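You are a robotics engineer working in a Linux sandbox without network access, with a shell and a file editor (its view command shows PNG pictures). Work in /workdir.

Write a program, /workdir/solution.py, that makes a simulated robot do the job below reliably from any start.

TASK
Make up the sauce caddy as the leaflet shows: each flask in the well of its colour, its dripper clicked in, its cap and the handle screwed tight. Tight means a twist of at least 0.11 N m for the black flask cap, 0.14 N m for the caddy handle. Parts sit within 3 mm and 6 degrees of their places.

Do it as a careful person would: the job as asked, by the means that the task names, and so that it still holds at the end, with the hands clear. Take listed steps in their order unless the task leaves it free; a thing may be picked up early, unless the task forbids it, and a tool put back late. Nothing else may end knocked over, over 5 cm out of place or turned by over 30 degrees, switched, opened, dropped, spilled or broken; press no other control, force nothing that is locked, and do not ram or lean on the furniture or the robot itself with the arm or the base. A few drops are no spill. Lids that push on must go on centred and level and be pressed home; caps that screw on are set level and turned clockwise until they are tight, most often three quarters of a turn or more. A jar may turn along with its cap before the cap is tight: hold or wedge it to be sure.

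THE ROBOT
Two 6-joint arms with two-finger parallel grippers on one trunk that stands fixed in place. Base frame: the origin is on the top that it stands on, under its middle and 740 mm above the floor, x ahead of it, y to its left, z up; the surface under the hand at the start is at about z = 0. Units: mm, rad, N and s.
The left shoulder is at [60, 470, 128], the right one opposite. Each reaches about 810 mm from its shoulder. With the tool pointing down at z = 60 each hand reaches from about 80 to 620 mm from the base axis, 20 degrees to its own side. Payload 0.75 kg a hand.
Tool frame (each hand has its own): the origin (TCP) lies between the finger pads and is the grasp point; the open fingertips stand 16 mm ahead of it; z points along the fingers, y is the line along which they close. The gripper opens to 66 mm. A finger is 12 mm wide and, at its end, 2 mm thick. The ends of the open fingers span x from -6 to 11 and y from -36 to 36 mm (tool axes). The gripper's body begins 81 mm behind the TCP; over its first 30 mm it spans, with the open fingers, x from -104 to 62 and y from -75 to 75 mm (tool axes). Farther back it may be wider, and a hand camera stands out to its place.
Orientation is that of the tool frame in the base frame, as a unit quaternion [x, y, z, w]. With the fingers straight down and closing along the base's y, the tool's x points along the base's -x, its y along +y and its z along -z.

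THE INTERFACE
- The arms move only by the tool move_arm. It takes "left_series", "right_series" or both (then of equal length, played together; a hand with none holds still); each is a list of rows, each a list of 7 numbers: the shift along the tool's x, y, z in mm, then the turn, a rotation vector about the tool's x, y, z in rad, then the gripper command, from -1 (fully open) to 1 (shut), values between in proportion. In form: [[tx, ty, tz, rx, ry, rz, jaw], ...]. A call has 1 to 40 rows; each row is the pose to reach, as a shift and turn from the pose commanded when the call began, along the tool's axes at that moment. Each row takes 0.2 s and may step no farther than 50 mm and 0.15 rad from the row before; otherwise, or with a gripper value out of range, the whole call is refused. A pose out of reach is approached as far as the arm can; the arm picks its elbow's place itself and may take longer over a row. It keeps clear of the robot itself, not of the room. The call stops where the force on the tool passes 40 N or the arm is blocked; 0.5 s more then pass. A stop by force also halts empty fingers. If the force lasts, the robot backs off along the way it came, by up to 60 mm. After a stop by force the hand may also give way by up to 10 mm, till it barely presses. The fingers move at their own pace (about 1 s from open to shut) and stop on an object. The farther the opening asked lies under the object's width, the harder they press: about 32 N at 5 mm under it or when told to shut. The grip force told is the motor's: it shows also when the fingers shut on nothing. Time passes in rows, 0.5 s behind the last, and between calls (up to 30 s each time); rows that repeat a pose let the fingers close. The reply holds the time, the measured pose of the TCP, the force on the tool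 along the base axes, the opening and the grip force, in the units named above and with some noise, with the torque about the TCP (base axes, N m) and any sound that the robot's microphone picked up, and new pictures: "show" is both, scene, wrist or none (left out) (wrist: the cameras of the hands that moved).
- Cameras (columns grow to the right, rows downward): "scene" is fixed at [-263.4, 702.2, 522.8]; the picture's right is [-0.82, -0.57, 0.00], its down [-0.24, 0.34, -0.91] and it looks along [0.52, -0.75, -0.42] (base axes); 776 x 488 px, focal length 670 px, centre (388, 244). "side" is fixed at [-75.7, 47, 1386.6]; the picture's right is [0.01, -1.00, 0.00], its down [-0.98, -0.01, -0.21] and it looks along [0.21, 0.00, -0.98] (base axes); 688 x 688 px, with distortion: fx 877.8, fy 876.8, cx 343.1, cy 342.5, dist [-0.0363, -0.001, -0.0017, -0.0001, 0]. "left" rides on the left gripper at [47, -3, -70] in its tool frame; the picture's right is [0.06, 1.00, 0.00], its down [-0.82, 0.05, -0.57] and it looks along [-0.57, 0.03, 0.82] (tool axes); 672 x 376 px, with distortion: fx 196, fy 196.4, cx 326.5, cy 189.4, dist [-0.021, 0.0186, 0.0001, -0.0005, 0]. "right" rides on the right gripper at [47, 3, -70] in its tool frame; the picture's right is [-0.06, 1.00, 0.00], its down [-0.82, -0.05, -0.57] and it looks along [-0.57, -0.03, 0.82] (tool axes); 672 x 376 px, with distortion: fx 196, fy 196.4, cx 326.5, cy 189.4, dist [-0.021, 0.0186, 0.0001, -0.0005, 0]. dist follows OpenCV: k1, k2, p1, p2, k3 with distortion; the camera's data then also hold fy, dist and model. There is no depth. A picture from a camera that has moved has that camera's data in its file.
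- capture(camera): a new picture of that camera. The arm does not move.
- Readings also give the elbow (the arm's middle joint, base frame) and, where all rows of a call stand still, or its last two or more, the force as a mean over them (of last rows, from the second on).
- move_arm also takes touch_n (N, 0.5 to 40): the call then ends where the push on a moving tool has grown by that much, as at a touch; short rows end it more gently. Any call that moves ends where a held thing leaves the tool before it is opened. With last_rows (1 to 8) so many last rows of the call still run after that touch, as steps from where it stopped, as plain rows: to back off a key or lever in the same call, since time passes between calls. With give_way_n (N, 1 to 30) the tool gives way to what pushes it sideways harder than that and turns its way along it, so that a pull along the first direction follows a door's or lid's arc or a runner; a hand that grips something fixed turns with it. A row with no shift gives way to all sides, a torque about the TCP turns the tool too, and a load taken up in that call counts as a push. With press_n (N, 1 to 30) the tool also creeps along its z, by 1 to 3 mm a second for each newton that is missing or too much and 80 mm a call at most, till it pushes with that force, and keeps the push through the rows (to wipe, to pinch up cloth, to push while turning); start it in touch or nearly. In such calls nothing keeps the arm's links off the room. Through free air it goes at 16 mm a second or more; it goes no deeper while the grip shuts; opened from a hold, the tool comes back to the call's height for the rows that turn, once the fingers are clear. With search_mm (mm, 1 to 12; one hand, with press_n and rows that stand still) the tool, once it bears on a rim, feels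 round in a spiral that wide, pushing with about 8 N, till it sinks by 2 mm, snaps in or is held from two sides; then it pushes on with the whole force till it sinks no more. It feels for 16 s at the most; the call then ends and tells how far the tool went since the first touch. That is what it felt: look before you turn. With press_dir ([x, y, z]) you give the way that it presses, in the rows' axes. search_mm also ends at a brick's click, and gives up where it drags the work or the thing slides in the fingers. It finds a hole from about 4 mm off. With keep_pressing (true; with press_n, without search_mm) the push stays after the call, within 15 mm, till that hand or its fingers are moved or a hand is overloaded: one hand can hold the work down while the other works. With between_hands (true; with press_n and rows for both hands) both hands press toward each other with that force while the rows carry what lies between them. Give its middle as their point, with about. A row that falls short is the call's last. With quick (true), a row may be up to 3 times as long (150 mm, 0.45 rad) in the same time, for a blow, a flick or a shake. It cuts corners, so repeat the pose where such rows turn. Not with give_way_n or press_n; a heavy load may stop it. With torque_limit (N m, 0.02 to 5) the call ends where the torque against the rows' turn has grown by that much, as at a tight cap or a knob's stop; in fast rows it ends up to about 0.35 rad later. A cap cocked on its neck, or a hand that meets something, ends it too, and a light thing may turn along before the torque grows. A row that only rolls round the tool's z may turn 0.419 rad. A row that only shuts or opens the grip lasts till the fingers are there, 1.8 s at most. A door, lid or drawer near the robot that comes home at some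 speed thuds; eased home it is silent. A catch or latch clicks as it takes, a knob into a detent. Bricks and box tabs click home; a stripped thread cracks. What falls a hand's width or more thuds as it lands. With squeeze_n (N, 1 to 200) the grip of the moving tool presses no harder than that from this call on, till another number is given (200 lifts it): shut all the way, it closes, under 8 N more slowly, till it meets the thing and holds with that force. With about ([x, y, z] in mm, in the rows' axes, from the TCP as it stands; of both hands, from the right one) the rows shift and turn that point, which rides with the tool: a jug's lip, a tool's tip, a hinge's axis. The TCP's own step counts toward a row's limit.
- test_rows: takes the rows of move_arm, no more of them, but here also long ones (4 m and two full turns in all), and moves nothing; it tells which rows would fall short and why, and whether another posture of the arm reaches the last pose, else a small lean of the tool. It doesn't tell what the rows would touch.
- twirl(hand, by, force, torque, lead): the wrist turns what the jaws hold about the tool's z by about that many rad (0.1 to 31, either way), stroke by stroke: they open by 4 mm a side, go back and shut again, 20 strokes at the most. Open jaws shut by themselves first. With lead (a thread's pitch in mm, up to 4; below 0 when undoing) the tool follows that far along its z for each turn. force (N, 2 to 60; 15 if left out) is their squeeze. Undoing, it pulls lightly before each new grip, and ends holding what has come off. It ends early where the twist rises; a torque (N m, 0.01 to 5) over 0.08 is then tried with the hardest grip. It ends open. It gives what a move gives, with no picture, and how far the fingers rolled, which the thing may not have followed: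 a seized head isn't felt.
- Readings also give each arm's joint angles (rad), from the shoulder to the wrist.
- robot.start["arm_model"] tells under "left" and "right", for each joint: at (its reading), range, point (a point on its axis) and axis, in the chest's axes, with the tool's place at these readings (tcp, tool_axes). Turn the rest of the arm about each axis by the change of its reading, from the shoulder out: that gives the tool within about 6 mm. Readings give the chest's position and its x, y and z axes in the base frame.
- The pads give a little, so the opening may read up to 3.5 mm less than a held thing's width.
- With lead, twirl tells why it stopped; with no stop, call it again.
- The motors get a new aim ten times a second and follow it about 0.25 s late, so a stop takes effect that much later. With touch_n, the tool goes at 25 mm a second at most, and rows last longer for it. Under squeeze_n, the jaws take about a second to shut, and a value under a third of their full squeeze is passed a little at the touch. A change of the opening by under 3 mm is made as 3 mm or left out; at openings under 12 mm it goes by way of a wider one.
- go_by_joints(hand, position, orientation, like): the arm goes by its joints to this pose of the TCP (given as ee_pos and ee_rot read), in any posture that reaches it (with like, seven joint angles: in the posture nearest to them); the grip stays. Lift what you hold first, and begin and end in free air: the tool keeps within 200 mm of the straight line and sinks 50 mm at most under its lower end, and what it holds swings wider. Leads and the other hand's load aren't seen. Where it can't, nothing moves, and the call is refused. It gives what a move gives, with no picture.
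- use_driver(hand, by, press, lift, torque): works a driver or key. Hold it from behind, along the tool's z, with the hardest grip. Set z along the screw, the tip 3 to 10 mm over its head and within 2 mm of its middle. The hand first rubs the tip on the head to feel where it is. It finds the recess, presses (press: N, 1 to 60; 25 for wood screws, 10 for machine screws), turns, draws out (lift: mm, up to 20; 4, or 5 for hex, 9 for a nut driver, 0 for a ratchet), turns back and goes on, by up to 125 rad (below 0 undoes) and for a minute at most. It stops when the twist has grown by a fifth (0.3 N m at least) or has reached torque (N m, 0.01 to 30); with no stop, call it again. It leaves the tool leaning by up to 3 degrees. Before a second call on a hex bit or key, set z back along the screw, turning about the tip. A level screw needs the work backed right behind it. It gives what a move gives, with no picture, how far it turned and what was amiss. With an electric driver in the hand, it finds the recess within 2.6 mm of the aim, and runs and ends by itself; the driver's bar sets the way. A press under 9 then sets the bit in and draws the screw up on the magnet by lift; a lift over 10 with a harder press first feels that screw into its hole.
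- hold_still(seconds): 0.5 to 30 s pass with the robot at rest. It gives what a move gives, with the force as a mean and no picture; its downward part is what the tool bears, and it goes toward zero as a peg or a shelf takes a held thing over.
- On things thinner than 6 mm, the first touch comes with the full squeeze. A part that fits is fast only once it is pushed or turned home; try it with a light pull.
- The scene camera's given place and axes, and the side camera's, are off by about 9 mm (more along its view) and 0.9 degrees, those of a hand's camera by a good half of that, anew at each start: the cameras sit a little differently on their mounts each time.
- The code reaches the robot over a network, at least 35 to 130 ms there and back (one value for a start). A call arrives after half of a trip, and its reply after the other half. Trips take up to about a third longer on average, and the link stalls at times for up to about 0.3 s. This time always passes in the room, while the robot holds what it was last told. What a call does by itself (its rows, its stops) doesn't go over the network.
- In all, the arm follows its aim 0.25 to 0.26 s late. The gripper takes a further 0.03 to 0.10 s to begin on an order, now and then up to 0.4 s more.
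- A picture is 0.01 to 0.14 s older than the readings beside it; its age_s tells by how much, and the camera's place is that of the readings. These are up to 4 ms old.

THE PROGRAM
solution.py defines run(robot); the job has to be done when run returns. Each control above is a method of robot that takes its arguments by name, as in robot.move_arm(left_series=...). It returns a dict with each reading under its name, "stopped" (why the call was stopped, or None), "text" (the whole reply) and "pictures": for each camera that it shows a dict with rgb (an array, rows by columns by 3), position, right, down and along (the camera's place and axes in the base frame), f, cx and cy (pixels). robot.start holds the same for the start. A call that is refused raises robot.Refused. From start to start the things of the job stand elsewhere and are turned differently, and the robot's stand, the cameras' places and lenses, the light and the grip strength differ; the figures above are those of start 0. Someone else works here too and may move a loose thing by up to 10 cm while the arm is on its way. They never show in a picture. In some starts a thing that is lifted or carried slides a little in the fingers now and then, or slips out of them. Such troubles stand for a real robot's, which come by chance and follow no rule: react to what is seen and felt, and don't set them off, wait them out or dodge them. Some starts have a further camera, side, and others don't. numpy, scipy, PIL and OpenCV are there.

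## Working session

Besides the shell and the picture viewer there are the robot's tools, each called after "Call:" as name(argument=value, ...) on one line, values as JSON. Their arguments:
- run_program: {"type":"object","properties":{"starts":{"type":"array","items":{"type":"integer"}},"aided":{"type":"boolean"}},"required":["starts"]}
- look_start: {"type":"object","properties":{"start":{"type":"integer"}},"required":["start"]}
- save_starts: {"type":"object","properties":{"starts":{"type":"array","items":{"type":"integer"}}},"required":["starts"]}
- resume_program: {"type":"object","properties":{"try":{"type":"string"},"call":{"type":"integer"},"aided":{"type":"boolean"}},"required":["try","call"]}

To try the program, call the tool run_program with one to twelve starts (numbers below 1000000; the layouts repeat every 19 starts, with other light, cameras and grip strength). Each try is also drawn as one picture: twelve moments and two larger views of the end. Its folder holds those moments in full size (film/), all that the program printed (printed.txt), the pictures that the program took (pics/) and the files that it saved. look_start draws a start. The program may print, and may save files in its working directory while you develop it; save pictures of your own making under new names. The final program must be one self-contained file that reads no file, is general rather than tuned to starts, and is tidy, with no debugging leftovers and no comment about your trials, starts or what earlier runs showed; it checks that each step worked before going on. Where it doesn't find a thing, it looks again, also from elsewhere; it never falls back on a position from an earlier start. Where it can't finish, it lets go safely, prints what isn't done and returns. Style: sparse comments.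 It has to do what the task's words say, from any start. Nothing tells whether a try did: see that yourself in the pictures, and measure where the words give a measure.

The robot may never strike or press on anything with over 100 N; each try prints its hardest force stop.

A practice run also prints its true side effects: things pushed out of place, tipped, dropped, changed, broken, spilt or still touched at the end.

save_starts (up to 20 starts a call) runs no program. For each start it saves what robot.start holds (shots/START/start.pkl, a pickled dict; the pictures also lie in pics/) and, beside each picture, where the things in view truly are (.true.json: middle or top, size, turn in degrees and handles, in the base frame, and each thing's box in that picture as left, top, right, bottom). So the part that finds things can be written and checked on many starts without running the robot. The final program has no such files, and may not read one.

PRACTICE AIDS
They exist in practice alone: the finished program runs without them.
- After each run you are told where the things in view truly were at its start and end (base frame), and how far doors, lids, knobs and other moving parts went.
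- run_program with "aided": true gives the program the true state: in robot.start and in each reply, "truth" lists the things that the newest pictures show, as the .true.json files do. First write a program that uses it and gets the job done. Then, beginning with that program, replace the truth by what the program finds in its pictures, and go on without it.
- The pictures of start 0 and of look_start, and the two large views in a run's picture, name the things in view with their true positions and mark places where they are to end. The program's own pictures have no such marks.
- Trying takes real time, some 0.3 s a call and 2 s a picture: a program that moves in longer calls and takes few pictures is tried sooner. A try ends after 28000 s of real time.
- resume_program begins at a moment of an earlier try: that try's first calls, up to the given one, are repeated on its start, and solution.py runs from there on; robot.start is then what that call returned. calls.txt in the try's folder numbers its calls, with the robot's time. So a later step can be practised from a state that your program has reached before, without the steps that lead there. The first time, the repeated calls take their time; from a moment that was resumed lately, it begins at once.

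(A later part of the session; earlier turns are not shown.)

```bash
cd /workdir && grep -h 'mate .* flask\|fetch .* flask caddy\|TROUBLE\|confirm .* flask' runs/024_start42/say.txt | awk '{k=$4" "$6; if(k!=p || $3!="mate")print; p=k}' | cut -c1-110; grep -h 'mate .* flask\|confirm .* flask' runs/023_start*/say.txt | awk '$3=="mate"{l=$6} $3=="confirm"{printf "%s ",l}'; echo; sed -n '/^39 /,/^63 /p' runs/024_start42/say.txt | grep look | cut -c1-150
```

```text
30 57s fetch red flask caddy 0.772 ('left', np.float64(10.000000000000028))
52 102s mate red flask 0 [-0.39 -0.12  2.75] [ 1.31 -2.32  1.13] [-3.8  6.6  3.9]
59 110s mate red flask 1 [ 0.02 -0.1   3.54] [ 3.07 -4.42  1.43] [-4.2  4.5  1.8]
69 122s mate red flask 2 [-0.4   1.03  3.34] [-0.46 -1.96  1.16] [-0.6  2.1  2.1]
79 134s mate red flask 3 [-0.06 -0.73  4.98] [ 1.17 -2.49  1.71] [-4.   6.   3.7]
89 146s mate red flask 4 [-1.69 -0.14  4.15] [ 1.16 -0.28 -0.13] [-5.3  8.1  3.4]
95 153s mate red flask 5 [ 0.76 -0.76  5.32] [ 1.33 -1.53  0.3 ] [-0.2 -0.3  5.1]
105 166s mate red flask 6 [-0.4   0.64  4.96] [ 1.41 -1.41  0.55] [-4.5  6.2  1.5]
115 178s mate red flask 7 [0.04 0.05 5.15] [ 1.6  -4.26  0.96] [-5.2  7.2  1.2]
125 191s mate red flask 8 [-0.76  1.22  5.37] [ 1.39 -0.13 -0.24] [-3.2  4.5  2.9]
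135 204s mate red flask 9 [-2.36  0.41  5.45] [-1.43 -0.15 -0.76] [-5.1  9.   4.2]
145 217s mate red flask 10 [-0.96 -2.17  2.24] [-0.11 -0.23 -0.5 ] [-3.9  5.3  2.2]
155 229s mate red flask 11 [0.62 1.2  4.46] [ 2.51 -1.09  1.6 ] [-2.9  3.3  2.9]
157 232s TROUBLE place_flask the red flask does not go into its place < place_flask:1493 mate:1267
168 245s mate red flask 0 [0.18 0.51 3.01] [ 1.98 -1.05  1.05] [-5.2  7.2  4.5]
175 253s mate red flask 1 [-0.12  0.15  3.3 ] [ 0.77 -0.82  0.71] [1.4 1.1 6.9]
178 257s mate red flask 2 [ 0.2  -0.43  5.84] [ 1.65 -2.4   1.61] [-5.7  7.4  0.6]
188 269s mate red flask 3 [0.35 0.9  4.74] [ 1.72 -1.07  0.44] [-3.6  4.5  3.8]
198 282s mate red flask 4 [-0.81 -0.77  3.99] [ 1.53 -3.78  1.36] [-3.9  3.6  3.1]
208 294s mate red flask 5 [ 1.18 -0.45  5.68] [ 0.68 -0.12 -0.14] [-7.5 10.2  3. ]
218 306s mate red flask 6 [-2.24  3.25  3.84] [ 0.73 -0.69  0.12] [-1.5  2.7  1.9]
228 319s mate red flask 7 [-2.79 -1.15  4.48] [ 0.27 -2.9   1.83] [-5.4  9.2  3.7]
238 331s mate red flask 8 [2.69 0.03 3.92] [2.14 0.56 1.24] [-4.3  6.2  4.5]
245 339s mate red flask 9 [-1.66  0.87  4.22] [-0.9   0.13 -1.12] [-1.3  2.3  1.3]
250 346s confirm red flask [-0.03  0.29  2.09] 0.488
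250 346s fetch yellow flask caddy 2.13 ('left', np.float64(10.000000000000028))
271 376s mate yellow flask 0 [-0.09  0.14  5.98] [-0.69 -0.88 -1.37] [ 0.6  1.3 -0.6]
281 388s mate yellow flask 1 [ 1.02 -0.2   4.33] [ 1.38 -2.85  0.56] [-2.7  4.5  0.5]
291 401s mate yellow flask 2 [ 2.26 -2.52  2.93] [-0.55  0.41 -4.13] [-4.4 10.  -3. ]
295 407s confirm yellow flask [ 0.15 -0.73  1.43] 0.126
295 407s fetch brown flask caddy 0.676 ('left', np.float64(10.000000000000028))
321 444s mate brown flask 0 [-1.49  2.07  3.54] [-0.5  -0.31 -0.45] [-2.8  7.4  3.6]
331 457s mate brown flask 1 [0.42 3.73 4.19] [ 2.08 -4.72  1.74] [-0.9  2.7  2.9]
341 469s mate brown flask 2 [0.09 0.21 5.68] [ 0.34 -2.18  0.88] [-1.5  1.7  3.5]
350 481s mate brown flask 3 [0.43 0.36 3.63] [ 1.06  0.09 -3.98] [-2.7  4.1 -1.2]
354 487s confirm brown flask [-0.67 -0.14  1.73] 0.343
354 487s fetch green flask caddy 0.58 ('left', np.float64(10.000000000000028))
374 514s mate green flask 0 [ 0.08 -0.2   6.36] [-0.75 -0.7  -0.47] [-1.8  5.3  4.6]
384 527s mate green flask 1 [-0.27  1.73  3.66] [-0.04 -0.44 -0.57] [-4.7  8.5  3.2]
394 540s mate green flask 2 [-2.57 -0.57  5.07] [ 0.53 -0.24 -4.98] [-0.8  0.8 -0.3]
398 546s confirm green flask [-0.05  0.43  1.54] 0.324
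0 0 3 0 0 0 0 6 2 1 0 0 0 0 0 1 
39 84s       look 0.97 caddy n362 0.97 su1 [ 0.  -0.1 -0.1]
39 84s       look 0.68 red fl n307 0.68 su4 [0.2 0.4 0.6]
41 87s       look 0.88 caddy n714 0.88 su0 [0.2 0.  0.2]
41 87s       look 0.79 red fl n308 0.79 su0 [-0.1 -0.   0.1]
43 90s       look 0.93 caddy n456 0.93 su1 [ 0.4 -0.1  0.3]
43 90s       look 0.57 red fl n308 0.57 su1 [0.  0.2 0.2]
45 92s       look 0.95 caddy n448 0.95 su1 [-0.1 -0.1  0.1]
45 92s       look 0.59 red fl n310 0.59 su0 [-0.   0.1  0.1]
55 104s       look 0.94 caddy n479 0.94 su1 [0.2 0.1 0.1]
55 104s       look 0.54 red fl n309 0.54 su0 [-0.   0.1  0.1]
62 112s       look 0.94 caddy n488 0.94 su1 [0.  0.  0.2]
62 112s       look 0.54 red fl n309 0.54 su0 [-0.   0.1  0.1]
72 124s       look 0.94 caddy n468 0.94 su0 [ 0.1  0.  -0. ]
72 124s       look 0.61 red fl n309 0.61 su0 [0.  0.1 0.1]
82 136s       look 0.94 caddy n454 0.94 su0 [ 0.1 -0.   0.1]
82 136s       look 0.55 red fl n307 0.55 su0 [0.  0.  0.1]
92 149s       look 0.95 caddy n420 0.95 su0 [ 0.2 -0.   0. ]
92 149s       look 0.68 SLACK 6.0 red fl n308 0.68 su0 [ 1.   0.2 -0.6]
98 156s       look 0.94 caddy n464 0.94 su0 [0.  0.1 0.1]
98 156s       look 0.59 red fl n307 0.59 su2 [-0.2  0.2  0.4]
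108 169s       look 0.95 caddy n448 0.95 su0 [0.2 0.1 0. ]
108 169s       look 0.60 red fl n309 0.60 su1 [-0.1  0.   0.2]
118 181s       look 0.93 caddy n482 0.93 su0 [-0.1 -0.2  0. ]
118 181s       look 0.63 red fl n309 0.63 su1 [-0.1  0.1  0.2]
128 194s       look 0.95 caddy n456 0.95 su0 [ 0.1 -0.   0.1]
128 194s       look 0.65 red fl n309 0.65 su0 [-0.   0.   0.1]
138 207s       look 0.94 caddy n436 0.94 su1 [-0.   0.5 -0.2]
138 207s       look 0.57 red fl n308 0.57 su0 [-0.   0.   0.1]
148 220s       look 0.95 caddy n458 0.95 su0 [ 0.1 -0.1 -0.1]
148 220s       look 0.66 red fl n308 0.66 su0 [-0.   0.   0.1]
159 233s       look 0.93 caddy n458 0.93 su0 [-0.1  0.2  0.1]
159 233s       look 0.68 red fl n308 0.68 su0 [-0. -0.  0.]
161 235s       look 0.94 caddy n466 0.94 su1 [ 0.2 -0.2 -0. ]
161 235s       look 0.66 red fl n309 0.66 su0 [-0.   0.   0.1]
171 247s       look 0.94 caddy n485 0.94 su0 [ 0.2 -0.   0.1]
171 247s       look 0.64 red fl n309 0.64 su0 [-0.  0.  0.]
177 255s       look 0.95 caddy n459 0.95 su0 [0.1 0.1 0. ]
177 255s       look 0.65 red fl n309 0.65 su0 [-0.  0.  0.]
181 260s       look 0.94 caddy n488 0.94 su0 [-0.1  0.1  0.1]
181 260s       look 0.64 red fl n309 0.64 su0 [-0.  0.  0.]
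191 272s       look 0.95 caddy n474 0.95 su0 [0.  0.1 0. ]
191 272s       look 0.61 red fl n309 0.61 su0 [0. 0. 0.]
201 284s       look 0.94 caddy n474 0.94 su0 [ 0.  -0.   0.1]
201 284s       look 0.62 red fl n309 0.62 su0 [-0.  0.  0.]
211 297s       look 0.95 caddy n408 0.95 su0 [ 0.2 -0.1  0.2]
211 297s       look 0.57 red fl n308 0.57 su0 [ 0.1 -0.   0.1]
221 309s       look 0.95 caddy n465 0.95 su1 [-0.1  0.4 -0.2]
221 309s       look 0.63 red fl n309 0.63 su0 [0. 0. 0.]
231 321s       look 0.94 caddy n459 0.94 su1 [ 0.3 -0.1  0.2]
231 321s       look 0.59 red fl n306 0.59 su1 [0.  0.  0.1]
241 333s       look 0.94 caddy n375 0.94 su0 [-0.2 -0.1 -0. ]
241 333s       look 0.57 red fl n308 0.57 su0 [ 0. -0.  0.]
250 346s       look 0.87 caddy n575 0.88 su1 [ 0.4  0.1 -0.1] | red fl n173 0.83 su2 [ 0.  -0.3  2.1]
253 351s       look 0.92 caddy n223 0.95 su2 [ 0.8  0.5 -0. ] | red fl n37 0.73 su3 [-0.2 -0.7  0.1]
253 351s       look 0.83 yellow n200 0.83 su1 [0.2 0.4 0.2]
255 353s       look 1.00 caddy n45 1.00 su0 [-0. -0. -0.]
255 353s       look 0.73 yellow n318 0.73 su1 [ 0.2 -0.1 -0.4]
264 364s       look 1.00 caddy n39 1.00 su0 [-0.  -0.  -0.1]
264 364s       look 0.66 yellow n314 0.66 su0 [0.2 0.  0.1]
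266 367s       look 0.95 caddy n220 0.95 su1 [ 0.4  0.  -0.1] | red fl n37 0.97 su2 [-0.1 -0.5  0.1]
266 367s       look 0.83 yellow n314 0.83 su0 [0.  0.1 0. ]
268 372s       look 0.85 caddy n293 0.95 su1 [-0.1  0.2  0.2] | red fl n227 0.72 su3 [-0.3  0.4  0.2]
268 372s       look 0.81 yellow n314 0.81 su0 [0.1 0.1 0. ]
270 373s       look 0.87 caddy n319 0.95 su0 [-0.1 -0.1  0. ] | red fl n206 0.76 su1 [-0.1  0.1  0.2]
270 373s       look 0.82 yellow n314 0.82 su0 [0.1 0.  0. ]
274 379s       look 0.87 caddy n326 0.93 su0 [0.1 0.  0. ] | red fl n203 0.76 su1 [-0.1  0.   0.2]
274 379s       look 0.79 yellow n314 0.79 su0 [0.1 0.  0. ]
284 391s       look 0.84 caddy n317 0.93 su0 [-0.2 -0.1 -0.2] | red fl n219 0.72 su1 [-0.1  0.1  0.2]
284 391s       look 0.82 yellow n314 0.82 su0 [0.1 0.  0. ]
295 407s       look 0.84 caddy n275 0.92 su0 [-0.3 -0.  -0.2] | red fl n203 0.76 su2 [-0.  -0.   0.4] | yellow n168 0.82 su3 [-0.8 -0.2  1.5]
298 414s       look 0.98 caddy n61 0.98 su3 [-0.8  1.8  0.3]
298 414s       look 0.77 brown  n197 0.77 su2 [ 0.6 -1.2 -0.1]
300 416s       look 0.75 brown  n322 0.75 su3 [ 0.3 -0.7 -0.4]
308 426s       look 0.72 brown  n307 0.72 su0 [0.1 0.  0.1]
310 429s       look 1.00 caddy n64 1.00 su0 [0.1 0.1 0.1]
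310 429s       look 0.79 brown  n308 0.79 su1 [0.1 0.2 0.1]
312 432s       look 0.76 caddy n257 0.93 su0 [ 0.1  0.2 -0.4] | red fl n68 0.49 su2 [ 0.1 -0.1  0.2] | yellow n228 0.66 su2 [-0.6 -0.3  0.1]
312 432s       look 0.63 brown  n307 0.63 su0 [-0. -0. -0.]
314 435s       look 0.83 caddy n261 0.95 su1 [-0.3  0.  -0.1] | red fl n80 0.68 su0 [-0.  -0.   0.1] | yellow n226 0.74 su1 [-0.1 -0.   0.1]
314 435s       look 0.66 brown  n307 0.66 su0 [-0.  -0.1 -0. ]
324 447s       look 0.82 caddy n260 0.96 su1 [ 0.5 -0.1 -0.1] | red fl n74 0.77 su0 [-0.  0. -0.] | yellow n243 0.69 su0 [-0.1 -0.   0.1]
324 447s       look 0.65 brown  n307 0.65 su0 [ 0.1 -0.1 -0. ]
334 459s       look 0.82 caddy n262 0.94 su0 [-0.  -0.1 -0. ] | yellow n253 0.69 su1 [-0.1 -0.   0.1]
334 459s       look 0.64 brown  n307 0.64 su0 [ 0. -0.  0.]
344 472s       look 0.81 caddy n270 0.95 su0 [ 0.1  0.2 -0.2] | red fl n78 0.59 su1 [-0.  -0.1  0.1] | yellow n222 0.73 su0 [-0.1  0.   0.1]
344 472s       look 0.66 brown  n308 0.66 su0 [ 0. -0. -0.]
354 487s       look 0.72 caddy n244 0.84 su0 [0.1 0.1 0. ] | red fl n54 0.46 su2 [-0.  -0.1  0.1] | yellow n211 0.67 su0 [ 0.  -0.   0.1] | brown  n17
357 491s       look 0.71 caddy n162 0.91 su1 [ 0.3 -0.8 -0.2] | red fl n107 0.63 su1 [ 0.2 -0.2  0.1] | yellow n40 0.45 su0 [0. 0. 0.] | brown  n68 0.
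357 491s       look 0.77 green  n199 0.77 su2 [ 1.  -0.3  0.2]
359 493s       look 0.81 caddy n76 0.92 su0 [0.3 0.  0.1] | red fl n100 0.60 su2 [ 0.4 -0.   0.4] | yellow n46 0.78 su1 [0.2 0.1 0.2] | brown  n92 0.9
359 493s       look 0.82 green  n319 0.82 su1 [0.1 0.2 0.1]
362 497s       look 0.72 caddy n31 0.71 su1 [-0.1 -0.2 -0.2] | red fl n76 0.75 su3 [ 0.1 -0.3  0.2] | yellow n34 0.65 su0 [-0.  0.  0.]
362 497s       look 0.71 green  n312 0.71 su2 [0.5 0.1 0.2]
364 500s       look 0.61 caddy n27 0.85 su7 [1.4 1.1 1.7] | red fl n11 0.09 su0 [-0.  0. -0.] | yellow n26 0.58 su0 [-0.1 -0.1 -0. ]
364 500s       look 0.64 green  n312 0.64 su1 [0.1 0.1 0.3]
366 503s       look 0.85 caddy n291 0.93 su1 [-0.3  0.3 -0.7] | red fl n231 0.76 su3 [0.3 0.1 0.3] | yellow n14 0.93 su1 [ 0.  -0.1  0.2]
366 503s       look 0.63 green  n311 0.63 su0 [ 0.  -0.1 -0.1]
368 505s       look 0.87 caddy n283 0.93 su3 [ 0.6 -0.1 -0.1] | red fl n216 0.78 su1 [0.1 0.1 0.2]
368 505s       look 0.61 green  n311 0.61 su0 [ 0.  -0.1  0. ]
377 518s       look 0.87 caddy n282 0.92 su1 [ 0.2  0.  -0.2] | red fl n215 0.79 su1 [0.2 0.1 0.2]
377 518s       look 0.61 green  n310 0.61 su0 [-0. -0. -0.]
387 530s       look 0.88 caddy n276 0.94 su1 [-0.   0.  -0.3] | red fl n207 0.79 su1 [0.2 0.1 0.2]
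387 530s       look 0.55 green  n313 0.55 su0 [-0.   0.   0.1]
398 546s       look 0.80 caddy n348 0.85 su1 [ 0.4  0.1 -0.3] | red fl n206 0.79 su2 [ 0.2 -0.   0.4] | yellow n74 0.81 su1 [-0.  -0.   0.1] | brown  
402 557s       look 0.88 caddy n156 0.86 su1 [0.5 0.2 0. ] | yellow n38 0.97 su3 [ 0.1 -0.7  0.3]
402 557s       look 0.83 holder n262 0.79 su1 [-0.5 -0.8 -0.1] | drippe n46 0.98 su1 [-0.6  0.   0.1] | drippe n160 0.84 su1 [-0.2  0.3 -0.1] | drippe
404 559s       look 0.80 caddy n108 0.85 su1 [-0.2 -0.3  0.3] | yellow n64 0.70 su2 [ 0.1 -0.3  0. ]
404 559s       look 0.81 holder n311 0.78 su0 [-0.  -0.2 -0. ] | drippe n158 0.85 su0 [ 0.  -0.  -0.2] | drippe n43 0.84 su2 [0.2 0.4 0.2] | drippe n1
407 562s       look 0.93 caddy n70 0.93 su0 [-0.  0. -0.]
407 562s       look 0.67 drippe n79 0.67 su0 [0.2 0.  0. ]
409 564s       look 0.94 caddy n116 0.94 su1 [-0.3  0.3  0. ]
409 564s       look 0.60 drippe n82 0.60 su2 [ 0.2 -0.4 -0.1]
411 568s       look 0.69 caddy n114 0.66 su1 [-0.2 -0.1 -0.2] | green  n84 0.77 su3 [-0.4  0.6  0.2] | red fl n202 0.67 su1 [-0.1  0.2  0.5]
411 568s       look 0.61 drippe n83 0.61 su0 [ 0.1 -0.  -0. ]
413 571s       look 0.64 caddy n136 0.66 su0 [-0.2  0.1 -0.1] | yellow n28 0.57 su15 [ 0.2 -0.6  0.8] | green  n170 0.66 su9 [ 0.8 -0.1 -0.1] | red fl
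413 571s       look 0.63 drippe n81 0.63 su1 [-0.   0.1  0.1]
429 597s       look 0.72 caddy n106 0.73 su1 [ 0.  -0.5 -0.3] | red fl n131 0.66 su5 [ 1.1 -0.   0.2] | yellow n10 0.30 su0 [ 0.1  0.1 -0. ] | green  
432 602s       look 0.73 caddy n146 0.89 su1 [-0.6  0.4  0.6] | red fl n68 0.82 su1 [0.1 0.3 0.1] | yellow n214 0.60 su1 [-0.1 -0.2  0.1] | drippe n34
432 602s       look 0.85 holder n294 0.83 su0 [-0.1  0.   0.1] | drippe n113 0.88 su0 [ 0.  -0.2 -0.1]
434 604s       look 0.77 caddy n139 0.82 su2 [ 0.1  0.  -0.4] | red fl n43 0.92 su0 [ 0.2  0.  -0. ] | yellow n192 0.70 su1 [-0.1 -0.1  0.1]
434 604s       look 0.71 holder n302 0.66 su2 [-0.3 -0.3 -0.1] | drippe n124 0.81 su0 [ 0.   0.1 -0.1]
440 612s       look 0.95 caddy n72 0.90 su1 [-0.2  0.   0.2] | yellow n63 1.00 su1 [-0.1  0.3  0. ]
440 612s       look 0.90 drippe n90 0.90 su0 [ 0.3  0.  -0. ]
442 614s       look 0.72 caddy n100 0.90 su1 [ 0.1  0.3 -0.1] | yellow n102 0.54 su1 [ 0.  -0.1  0.3]
442 614s       look 0.89 drippe n90 0.89 su0 [ 0. -0.  0.]
444 617s       look 0.71 caddy n271 0.64 su1 [ 0.  -0.2 -0.8] | red fl n148 0.66 su1 [-0.1  0.1  0.1] | yellow n191 0.84 su2 [-0.2 -0.1  0.4] | brown 
444 617s       look 0.75 drippe n89 0.75 su0 [ 0.1 -0.  -0.1]
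446 619s       look 0.73 caddy n299 0.70 su2 [-0.4  0.1 -0.1] | red fl n136 0.73 su1 [0.  0.1 0. ] | yellow n268 0.81 su2 [-0.   0.   0.3] | brown  n6
446 619s       look 0.72 drippe n89 0.72 su0 [-0.  -0.1 -0. ]
463 647s       look 0.72 caddy n260 0.67 su1 [ 0.4 -0.  -0.5] | red fl n128 0.71 su1 [-0.   0.1  0. ] | yellow n188 0.77 su1 [-0.1  0.   0.2] | green 
466 652s       look 0.81 holder n377 0.78 su2 [-0.1  1.2  0.3] | drippe n114 0.90 su2 [-0.  -0.4 -0. ]
468 654s       look 0.70 holder n397 0.62 su2 [ 0.3 -0.4 -0.2] | drippe n132 0.92 su2 [-0.2  0.2  0.2]
471 657s       look 0.79 drippe n95 0.79 su0 [-0.   0.2  0. ]
473 659s       look 0.78 drippe n96 0.78 su1 [ 0.1 -0.1 -0. ]
475 662s       look 0.67 caddy n286 0.63 su1 [0.6 0.  0. ] | red fl n21 0.97 su0 [ 0.   0.1 -0.1] | green  n162 0.75 su2 [0.  0.  0.3] | brown  n169 0
475 662s       look 0.75 drippe n96 0.75 su0 [ 0.1 -0.1  0.1]
477 664s       look 0.68 caddy n281 0.64 su1 [-0.4 -0.2  0.1] | red fl n21 0.95 su0 [0.  0.1 0. ] | green  n164 0.77 su1 [0.  0.1 0.2] | brown  n177 0
477 664s       look 0.74 drippe n96 0.74 su0 [ 0.  -0.   0.1]
487 677s       look 0.67 caddy n281 0.62 su1 [ 0.4  0.1 -0.1] | red fl n19 1.00 su0 [-0.  0. -0.] | green  n165 0.75 su1 [0.1 0.  0.2] | brown  n171 0
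487 677s       look 0.74 drippe n96 0.74 su0 [ 0.  -0.   0.1]
501 700s       look 0.71 caddy n302 0.62 su1 [-0.1  0.3 -0.2] | red fl n41 0.93 su1 [ 0.  -0.2  0.2] | yellow n76 0.61 su0 [ 0. -0. -0.] | green  n149
504 704s       look 0.87 caddy n39 0.87 su6 [-1.7  1.1  1.4]
504 704s       look 0.76 holder n427 0.72 su7 [ 1.4 -1.1  0.3] | drippe n116 0.89 su4 [ 0.4 -0.4 -0.2]
506 706s       look 0.92 caddy n37 0.92 su6 [ 0.7  0.2 -0.9]
506 706s       look 0.67 holder n444 0.60 su1 [-0.2 -0.2 -0.1] | drippe n131 0.92 su6 [-0.6  0.1  0.2]
509 710s       look 0.76 drippe n92 0.76 su0 [0.  0.1 0. ]
511 712s       look 0.74 drippe n93 0.74 su0 [ 0.1 -0.   0. ]
513 715s       look 0.68 caddy n320 0.69 su0 [ 0.2 -0.  -0.2] | red fl n58 0.71 su1 [0.1 0.1 0. ] | yellow n82 0.72 su2 [-0.3  0.1 -0.1] | green  n25 
513 715s       look 0.70 drippe n93 0.70 su0 [ 0. -0.  0.]
515 717s       look 0.68 caddy n332 0.69 su1 [ 0.1  0.3 -0.1] | red fl n63 0.75 su0 [0.1 0.1 0. ] | yellow n80 0.79 su1 [-0.1  0.1 -0. ] | green  n18 
515 717s       look 0.78 SLACK 0.8 drippe n89 0.78 su2 [-0.4  0.5  0.6]
530 739s       look 0.69 caddy n288 0.66 su1 [ 0.5  0.1 -0.4] | red fl n97 0.77 su1 [0.  0.  0.3] | yellow n38 0.82 su1 [-0.1  0.1  0. ] | green  n34 
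533 745s       look 0.96 cap n76 0.96 su1 [0.5 0.7 0.2]
535 747s       look 0.89 cap n97 0.89 su3 [-0.1  0.3  0.9]
538 751s       look 1.00 cap n62 1.00 su1 [-0.4 -0.2  0.5]
540 753s       look 1.00 cap n62 1.00 su1 [-0.1 -0.1  0.2]
542 758s       look 0.73 caddy n281 0.66 su2 [-0.3 -0.3 -0.8] | red fl n128 0.74 su1 [-0.2  0.   0.1] | yellow n190 0.74 su1 [-0.1 -0.2  0.3] | brown 
542 758s       look 1.00 cap n62 1.00 su0 [-0.1 -0.   0.2]
544 760s       look 0.71 caddy n295 0.69 su2 [-0.   0.1 -0.4] | red fl n129 0.75 su0 [-0.1  0.1  0. ] | yellow n217 0.69 su1 [ 0.  -0.1  0.2] | brown 
544 760s       look 0.98 cap n63 0.98 su0 [-0.1 -0.1  0.1]
556 776s       look 0.73 caddy n255 0.66 su1 [-0.  -0.  -0.4] | red fl n128 0.69 su1 [-0.1  0.   0.1] | yellow n161 0.71 su0 [-0.1 -0.1  0.2] | green 
560 786s       look 0.67 caddy n232 0.73 su10 [ 2.7 -0.2  0.4] | red fl n131 0.45 su1 [ 0.1 -0.1  0. ] | yellow n60 0.71 su2 [ 0.1  0.2 -0.3] | green 
563 793s       look 0.75 caddy n330 0.78 su2 [ 0.6 -0.4 -0.4] | red fl n28 0.96 su3 [0.3 0.1 0.3] | yellow n269 0.63 su1 [-0.1 -0.   0.1] | green  n62
578 824s       look 0.76 caddy n331 0.75 su1 [-0.1  0.2 -0.2] | red fl n27 0.80 su9 [-0.6 -0.  -0.2] | yellow n277 0.66 su2 [0.  0.2 0. ] | green  n64
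591 852s       look 0.76 caddy n341 0.74 su1 [-0.1 -0.  -0.2] | red fl n18 0.83 su0 [0.1 0.1 0. ] | yellow n284 0.64 su1 [-0.1  0.   0. ] | green  n65
601 870s       look 0.71 caddy n253 0.67 su1 [ 0.7 -0.1 -0.2] | red fl n70 0.58 su0 [ 0.1 -0.   0. ] | yellow n19 0.93 su0 [ 0.1 -0.  -0. ] | green  n
604 879s       look 0.85 caddy n319 0.81 su4 [-1.1  0.6  0.7] | brown  n118 0.96 su6 [-0.4 -0.   0.3]
604 879s       look 0.99 cap n75 0.99 su1 [-0.1 -0.8  0.1]
606 881s       look 0.90 caddy n178 0.89 su1 [0.3 0.1 0.2] | brown  n13 1.00 su0 [-0.  0.  0.]
606 881s       look 0.99 cap n97 0.99 su1 [ 0.  -0.   0.4]
614 890s       look 1.00 caddy n114 1.00 su1 [-0.1 -0.2 -0.1]
614 890s       look 1.00 cap n63 1.00 su2 [0.1 0.3 0.5]
616 892s       look 0.86 caddy n325 0.83 su2 [-0.5  0.2  0.1] | brown  n125 0.94 su2 [-0.2 -0.   0.2]
616 892s       look 1.00 cap n62 1.00 su1 [-0.1  0.2  0.3]
618 896s       look 0.78 caddy n189 0.62 su4 [ 1.1 -0.5 -0.4] | yellow n30 0.99 su21 [ 0.3  0.7 -1. ] | green  n83 0.88 su3 [-0.2  0.4  0.3] | brown  
618 896s       look 0.96 cap n62 0.96 su1 [-0.1  0.1  0.2]
620 899s       look 0.74 caddy n192 0.69 su1 [-0.1 -0.4 -0. ] | yellow n26 1.00 su3 [0.3 0.1 0. ] | green  n107 0.82 su1 [ 0.2 -0.1  0.1] | brown  n16
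620 899s       look 0.97 cap n63 0.97 su0 [0.  0.1 0.2]
630 912s       look 0.74 caddy n198 0.68 su1 [-0.  -0.3  0.1] | yellow n27 1.00 su0 [ 0.1 -0.   0.1] | green  n105 0.80 su1 [ 0.2 -0.   0.1] | brown  
630 912s       look 0.94 cap n64 0.94 su0 [-0.   0.1  0. ]
640 925s       look 0.76 caddy n215 0.66 su0 [-0.1 -0.1  0. ] | yellow n23 1.00 su0 [ 0.1 -0.   0.1] | green  n116 0.86 su1 [ 0.1 -0.   0. ] | brown  
640 925s       look 0.97 cap n62 0.97 su0 [0.  0.1 0.1]
650 938s       look 0.80 caddy n182 0.64 su1 [-0.2 -0.3 -0.1] | red fl n82 0.92 su1 [-0.1  0.4 -0. ] | yellow n55 0.91 su1 [ 0.1 -0.1  0.2] | green  n
653 941s       look 0.82 caddy n215 0.72 su2 [0.7 0.3 0. ] | red fl n93 0.80 su8 [0.7 0.  0.1] | yellow n60 0.77 su1 [-0.   0.1 -0. ] | green  n154 0.
656 948s       look 0.80 caddy n232 0.73 su2 [ 0.8 -0.5  0.2] | red fl n113 0.78 su7 [-0.5 -0.2 -0. ] | yellow n51 0.73 su1 [ 0.   0.1 -0.1] | green  
668 974s       look 0.77 caddy n240 0.69 su0 [-0.2 -0.1 -0.1] | red fl n114 0.73 su12 [-1.2 -0.2  0. ] | yellow n46 0.74 su0 [-0.  0. -0.] | green  n1
681 1001s       look 0.77 caddy n233 0.70 su2 [-0.5  0.3 -0.1] | red fl n115 0.75 su2 [-0.3 -0.1  0. ] | yellow n55 0.69 su1 [0.1 0.  0. ] | green  n1
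690 1023s       look 0.75 caddy n250 0.68 su1 [ 0.  -0.1 -0.2] | red fl n102 0.75 su0 [-0.2  0.1  0. ] | yellow n67 0.58 su0 [ 0.1 -0.   0. ] | green 
704 1040s       look 0.77 caddy n197 0.67 su1 [ 0.2 -0.7 -0.2] | red fl n69 0.84 su2 [0.3 0.6 0.2] | yellow n211 0.74 su2 [-0.2  0.1  0.2] | green  n3
708 1049s       look 0.84 caddy n150 0.84 su1 [-0.3  0.6  1.1] | brown  n35 0.83 su5 [-0.1  0.5  0.4]
708 1049s       look 0.93 cap n70 0.93 su1 [-0.4 -0.3  0.1]
710 1051s       look 1.00 caddy n35 1.00 su1 [ 0.3  0.5 -0. ]
710 1051s       look 0.86 cap n95 0.86 su2 [0.1 0.2 0.5]
713 1054s       look 1.00 caddy n18 1.00 su0 [ 0.1  0.1 -0.1]
713 1054s       look 0.97 cap n63 0.97 su1 [0.  0.1 0.4]
715 1056s       look 0.83 caddy n93 0.80 su0 [-0.1  0.3  0.3] | yellow n12 0.97 su0 [-0.1  0.1 -0.1] | brown  n38 0.84 su1 [-0.1  0.3  0.3]
715 1056s       look 1.00 cap n62 1.00 su1 [ 0.  -0.1  0.1]
717 1061s       look 0.70 caddy n258 0.58 su1 [-0.8 -0.1  0. ] | red fl n11 1.00 su0 [ 0.   0.1 -0. ] | green  n132 0.83 su2 [-0.  -0.2  0.3] | brown 
717 1061s       look 0.97 cap n62 0.97 su0 [ 0.  -0.1  0.1]
719 1063s       look 0.65 caddy n264 0.57 su0 [-0.2  0.3  0. ] | red fl n17 0.89 su0 [-0.  -0.1  0. ] | green  n145 0.80 su1 [-0.1 -0.2  0.1] | brown 
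719 1063s       look 0.96 cap n61 0.96 su0 [-0.  -0.   0.1]
729 1076s       look 0.68 caddy n258 0.60 su0 [-0.3  0.   0. ] | green  n135 0.79 su2 [-0.1 -0.2  0. ] | brown  n147 0.53 su0 [0. 0. 0.] | drippe n160
729 1076s       look 0.97 cap n61 0.97 su0 [-0.  -0.   0.1]
740 1091s       look 0.76 caddy n259 0.62 su1 [-0.3  0.5 -0. ] | red fl n46 0.93 su0 [0.  0.1 0. ] | yellow n38 0.64 su0 [ 0.3 -0.1  0. ] | green  n11
743 1094s       look 0.72 caddy n258 0.59 su1 [-0.5  0.1 -0. ] | red fl n34 0.88 su1 [-0.1 -0.2  0. ] | yellow n48 0.83 su0 [ 0.1 -0.   0. ] | green  
746 1101s       look 0.80 caddy n350 0.79 su3 [-0.6  0.5  0.7] | red fl n179 0.80 su9 [ 0.  -0.6  0.1] | yellow n112 0.71 su1 [ 0.1  0.1 -0. ] | brown
761 1131s       look 0.78 caddy n344 0.72 su2 [ 0.1 -0.3  0.2] | red fl n185 0.78 su5 [ 0.  -0.5  0. ] | yellow n119 0.68 su7 [ 0.4  0.3 -0. ] | brown
771 1154s       look 0.77 caddy n342 0.74 su3 [-0.1 -0.3  0.3] | red fl n180 0.78 su4 [ 0.1 -0.4  0. ] | yellow n116 0.69 su3 [ 0.2 -0.1 -0. ] | brown
784 1175s       look 0.75 caddy n226 0.63 su2 [-0.9 -0.  -0.1] | red fl n35 0.70 su2 [ 0.1 -0.2  0.2] | yellow n87 0.86 su2 [-0.6  0.4  0. ] | brown  
787 1184s       look 0.93 caddy n57 0.93 su1 [0.3 0.7 0.2]
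787 1184s       look 0.94 cap n71 0.94 su0 [ 0.2 -0.2 -0.1]
789 1186s       look 1.00 caddy n20 1.00 su1 [0.1 0.4 0.2]
789 1186s       look 0.88 cap n94 0.88 su1 [0.2 0.1 0. ]
792 1189s       look 1.00 cap n59 1.00 su1 [ 0.2 -0.2  0.2]
794 1192s       look 1.00 cap n59 1.00 su0 [ 0.  -0.   0.1]
796 1195s       look 0.70 caddy n277 0.69 su0 [-0.3 -0.1 -0.1] | red fl n18 0.39 su1 [-0.  -0.1  0.3] | yellow n50 0.76 su3 [-0.2 -0.3 -0.2] | green  
796 1195s       look 0.86 cap n59 0.86 su0 [-0. -0. -0.]
798 1198s       look 0.64 caddy n294 0.68 su2 [-0.5  0.3 -0.1] | red fl n27 0.80 su0 [0.  0.  0.1] | yellow n54 0.80 su3 [-0.2 -0.2 -0.3] | cap n49 0.
798 1198s       look 0.85 cap n59 0.85 su1 [0.1 0.1 0. ]
810 1213s       look 0.75 caddy n301 0.66 su0 [ 0.   0.2 -0.1] | red fl n100 0.70 su2 [ 0.1  0.3 -0.1] | yellow n68 0.78 su0 [0.  0.1 0.1] | green  n4
813 1215s       look 0.72 caddy n284 0.67 su1 [-0.2  0.2 -0.2] | red fl n104 0.72 su2 [ 0.   0.2 -0.1] | yellow n100 0.68 su5 [-0.1 -0.5  0.2] | green
816 1222s       look 0.80 caddy n274 0.76 su2 [-0.7  1.  -0.1] | red fl n20 1.00 su0 [-0.   0.1 -0. ] | yellow n36 0.57 su0 [-0.  -0.  -0.1] | green  
825 1244s       look 0.76 caddy n284 0.71 su0 [ 0.  -0.1 -0.2] | red fl n30 0.83 su1 [-0.1  0.1 -0. ] | yellow n39 0.50 su1 [-0.1 -0.  -0.1] | green  
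834 1266s       look 0.80 caddy n295 0.73 su1 [ 0.   0.  -0.2] | red fl n22 1.00 su1 [-0.   0.1 -0. ] | yellow n39 0.59 su0 [-0.  -0.  -0.1] | green  
845 1291s       look 0.76 caddy n294 0.74 su1 [-0.  -0.2 -0.2] | red fl n26 0.96 su1 [-0.   0.1 -0. ] | yellow n38 0.41 su1 [-0.1 -0.2 -0. ] | green  
853 1300s       look 0.81 caddy n257 0.68 su0 [-0.2  0.4  0. ] | red fl n140 0.86 su1 [-0.1 -0.   0.2] | yellow n35 0.67 su0 [ 0.1 -0.1 -0. ] | green 
856 1308s       look 0.91 handle n257 0.91 su1 [ 0.  -0.9 -0.1]
858 1310s       look 0.93 handle n315 0.93 su0 [ 0.  -0.1 -0.2]
867 1320s       look 0.93 handle n238 0.93 su0 [ 0.  -0.6 -0.4]
869 1323s       look 0.86 handle n236 0.86 su1 [-0.   0.1 -0.3]
871 1326s       look 0.88 caddy n51 0.83 su1 [-0.5 -0.2  0.1] | red fl n78 0.70 su2 [ 0.4  0.2 -0.2] | green  n51 0.93 su2 [-0.2 -0.1  0.2] | cap n16 
871 1326s       look 0.91 handle n236 0.91 su1 [ 0.1  0.1 -0.3]
874 1332s       look 0.87 caddy n55 0.84 su2 [ 0.7 -1.1  0.3] | yellow n117 0.84 su4 [ 0.1 -0.5  0.1] | cap n50 0.99 su3 [0.3 0.2 0.1] | cap n29 0.85 
874 1332s       look 0.73 handle n165 0.73 su4 [ 0.6 -0.1  1.2]
876 1334s       look 0.92 caddy n61 0.89 su0 [-0.1  0.2 -0.1] | yellow n116 0.88 su3 [ 0.1 -0.3  0.2] | cap n55 0.92 su5 [ 0.4 -0.2  0. ] | cap n25 0.
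876 1334s       look 0.69 handle n218 0.69 su3 [ 0.2  0.1 -0.2]
878 1336s       look 0.92 caddy n71 0.93 su0 [ 0.1 -0.1  0. ] | yellow n127 0.87 su2 [ 0.1 -0.2  0.2] | cap n64 0.94 su1 [ 0.2 -0.1 -0.1] | cap n30 0.
878 1336s       look 0.61 handle n259 0.61 su1 [ 0.2  0.  -0. ]
887 1347s       look 0.81 caddy n66 0.78 su1 [ 0.4  0.4 -0.2] | red fl n68 0.72 su6 [ 0.5  0.4 -0. ] | yellow n10 0.20 su0 [-0.1  0.  -0.1] | green  n
887 1347s       look 0.75 handle n241 0.75 su8 [ 1.4  2.5 -1.8]
888 1347s       look 0.93 caddy n69 0.94 su0 [-0.1 -0.1 -0.1] | yellow n119 0.87 su0 [ 0.  -0.1  0.1] | cap n59 0.97 su2 [ 0.3 -0.1  0. ] | cap n26 0.
888 1347s       look 0.80 handle n177 0.80 su10 [-2.5  0.3 -0.3]
891 1360s       look 0.84 caddy n269 0.74 su0 [ 0.2  0.2 -0.1] | red fl n78 0.81 su4 [-0.2  0.3 -0. ] | yellow n46 0.93 su1 [-0.1  0.1 -0.2] | green  
891 1360s       look 0.69 handle n177 0.69 su0 [0.1 0.  0.1]
893 1362s       look 0.83 caddy n279 0.73 su1 [-0.1  0.3  0. ] | red fl n75 0.89 su3 [-0.1  0.2  0. ] | yellow n44 0.84 su0 [-0.1  0.1 -0.1] | green  
893 1362s       look 0.71 handle n179 0.71 su0 [0.1 0.  0.1]
903 1373s       look 0.86 caddy n285 0.78 su0 [0.1 0.3 0. ] | red fl n74 0.86 su3 [-0.2  0.2  0. ] | yellow n45 0.93 su1 [-0.1  0.1 -0.1] | green  n52
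903 1373s       look 0.72 handle n180 0.72 su0 [-0.   0.1  0.1]
912 1384s       look 0.86 caddy n286 0.77 su1 [0.4 0.1 0.1] | red fl n74 0.90 su2 [-0.1  0.2  0. ] | yellow n44 0.90 su0 [-0.1  0.1 -0. ] | green  n49
912 1384s       look 0.72 handle n177 0.72 su0 [-0.1  0.1  0.1]
922 1396s       look 0.83 caddy n299 0.76 su0 [-0.1  0.  -0. ] | red fl n75 0.80 su2 [-0.1 -0.1 -0. ] | yellow n44 0.89 su1 [-0.1  0.1 -0.1] | green  
922 1396s       look 0.68 handle n176 0.68 su0 [-0.  0.  0.]
932 1409s       look 0.83 caddy n302 0.78 su0 [-0.   0.2 -0.1] | red fl n72 0.74 su2 [-0.1 -0.2 -0.1] | yellow n45 0.89 su2 [-0.1  0.2 -0.1] | green  
932 1409s       look 0.66 handle n176 0.66 su0 [ 0.1 -0.   0.1]
942 1421s       look 0.85 caddy n273 0.77 su0 [ 0.1  0.2 -0.1] | red fl n74 0.87 su3 [0.  0.2 0.1] | yellow n46 0.89 su0 [-0.1  0.1 -0.1] | green  n48
942 1421s       look 0.70 handle n182 0.70 su0 [-0.  -0.   0.1]
952 1434s       look 0.87 caddy n263 0.82 su0 [0.2 0.3 0. ] | red fl n78 0.91 su2 [0.1 0.2 0.1] | yellow n61 0.75 su0 [-0.   0.  -0.1] | green  n40 0.
952 1434s       look 0.83 SLACK 6.0 handle n168 0.83 su0 [-1.5 -3.5  1.5]
962 1446s       look 0.86 caddy n275 0.79 su0 [0.2 0.1 0. ] | red fl n74 0.90 su2 [-0.1  0.2  0. ] | yellow n44 0.84 su0 [-0.1 -0.  -0. ] | green  n48
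962 1446s       look 0.77 handle n170 0.77 su1 [0.  0.4 0. ]
972 1458s       look 0.83 caddy n285 0.78 su0 [-0.   0.2 -0. ] | red fl n76 0.85 su1 [0.  0.1 0. ] | yellow n58 0.72 su0 [-0.   0.  -0.1] | green  n53
972 1458s       look 0.70 handle n169 0.70 su0 [ 0.  -0.1  0.1]
983 1474s       look 0.85 caddy n267 0.82 su1 [ 0.4  0.5 -0.2] | red fl n60 0.83 su3 [-0.3  0.1 -0.2] | yellow n45 0.87 su1 [-0.   0.1 -0.1] | green  
986 1481s       look 0.83 caddy n226 0.81 su0 [-0.4 -0.2 -0.1] | red fl n70 0.93 su3 [ 0.2  0.3 -0.1] | yellow n43 0.82 su2 [-0.1 -0.3  0.3] | green  
989 1488s       look 0.75 caddy n221 0.77 su1 [ 0.4 -0.3 -0.6] | red fl n47 0.79 su1 [ 0.  -0.2  0.3] | yellow n91 0.85 su0 [-0.  -0.1 -0. ] | green  
998 1511s       look 0.78 caddy n218 0.79 su0 [ 0.2  0.  -0.1] | red fl n47 0.83 su1 [ 0.  -0.2  0.1] | yellow n91 0.87 su0 [-0.1 -0.1 -0. ] | green  
1011 1540s       look 0.76 caddy n210 0.77 su0 [-0.1  0.  -0.1] | red fl n43 0.88 su1 [ 0.1 -0.1  0.1] | yellow n92 0.83 su0 [ 0.  -0.1 -0. ] | green 
1022 1565s       look 0.77 caddy n221 0.80 su1 [ 0.2 -0.4 -0.1] | red fl n46 0.80 su1 [ 0.  -0.2  0.1] | yellow n94 0.88 su0 [-0.  -0.1 -0. ] | green 
1033 1590s       look 0.78 caddy n219 0.79 su1 [-0.4 -0.2 -0.1] | red fl n48 0.83 su0 [ 0.  -0.1  0.1] | yellow n96 0.89 su0 [-0.  -0.1 -0. ] | green 
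1044 1616s       look 0.76 caddy n200 0.79 su2 [-0.6  0.5 -0.1] | red fl n48 0.81 su1 [-0.  -0.2  0.1] | yellow n96 0.89 su0 [ 0.  -0.1  0. ] | green 
1055 1642s       look 0.79 caddy n220 0.81 su0 [-0.1 -0.4 -0.1] | red fl n49 0.80 su1 [ 0.1 -0.2  0.1] | yellow n96 0.88 su0 [ 0.  -0.1  0. ] | green 
1065 1655s       look 0.82 caddy n226 0.82 su0 [ 0.3 -0.  -0.3] | red fl n40 0.82 su1 [0.1 0.1 0.2] | yellow n80 0.79 su1 [ 0.1 -0.1  0.1] | green  n6
```

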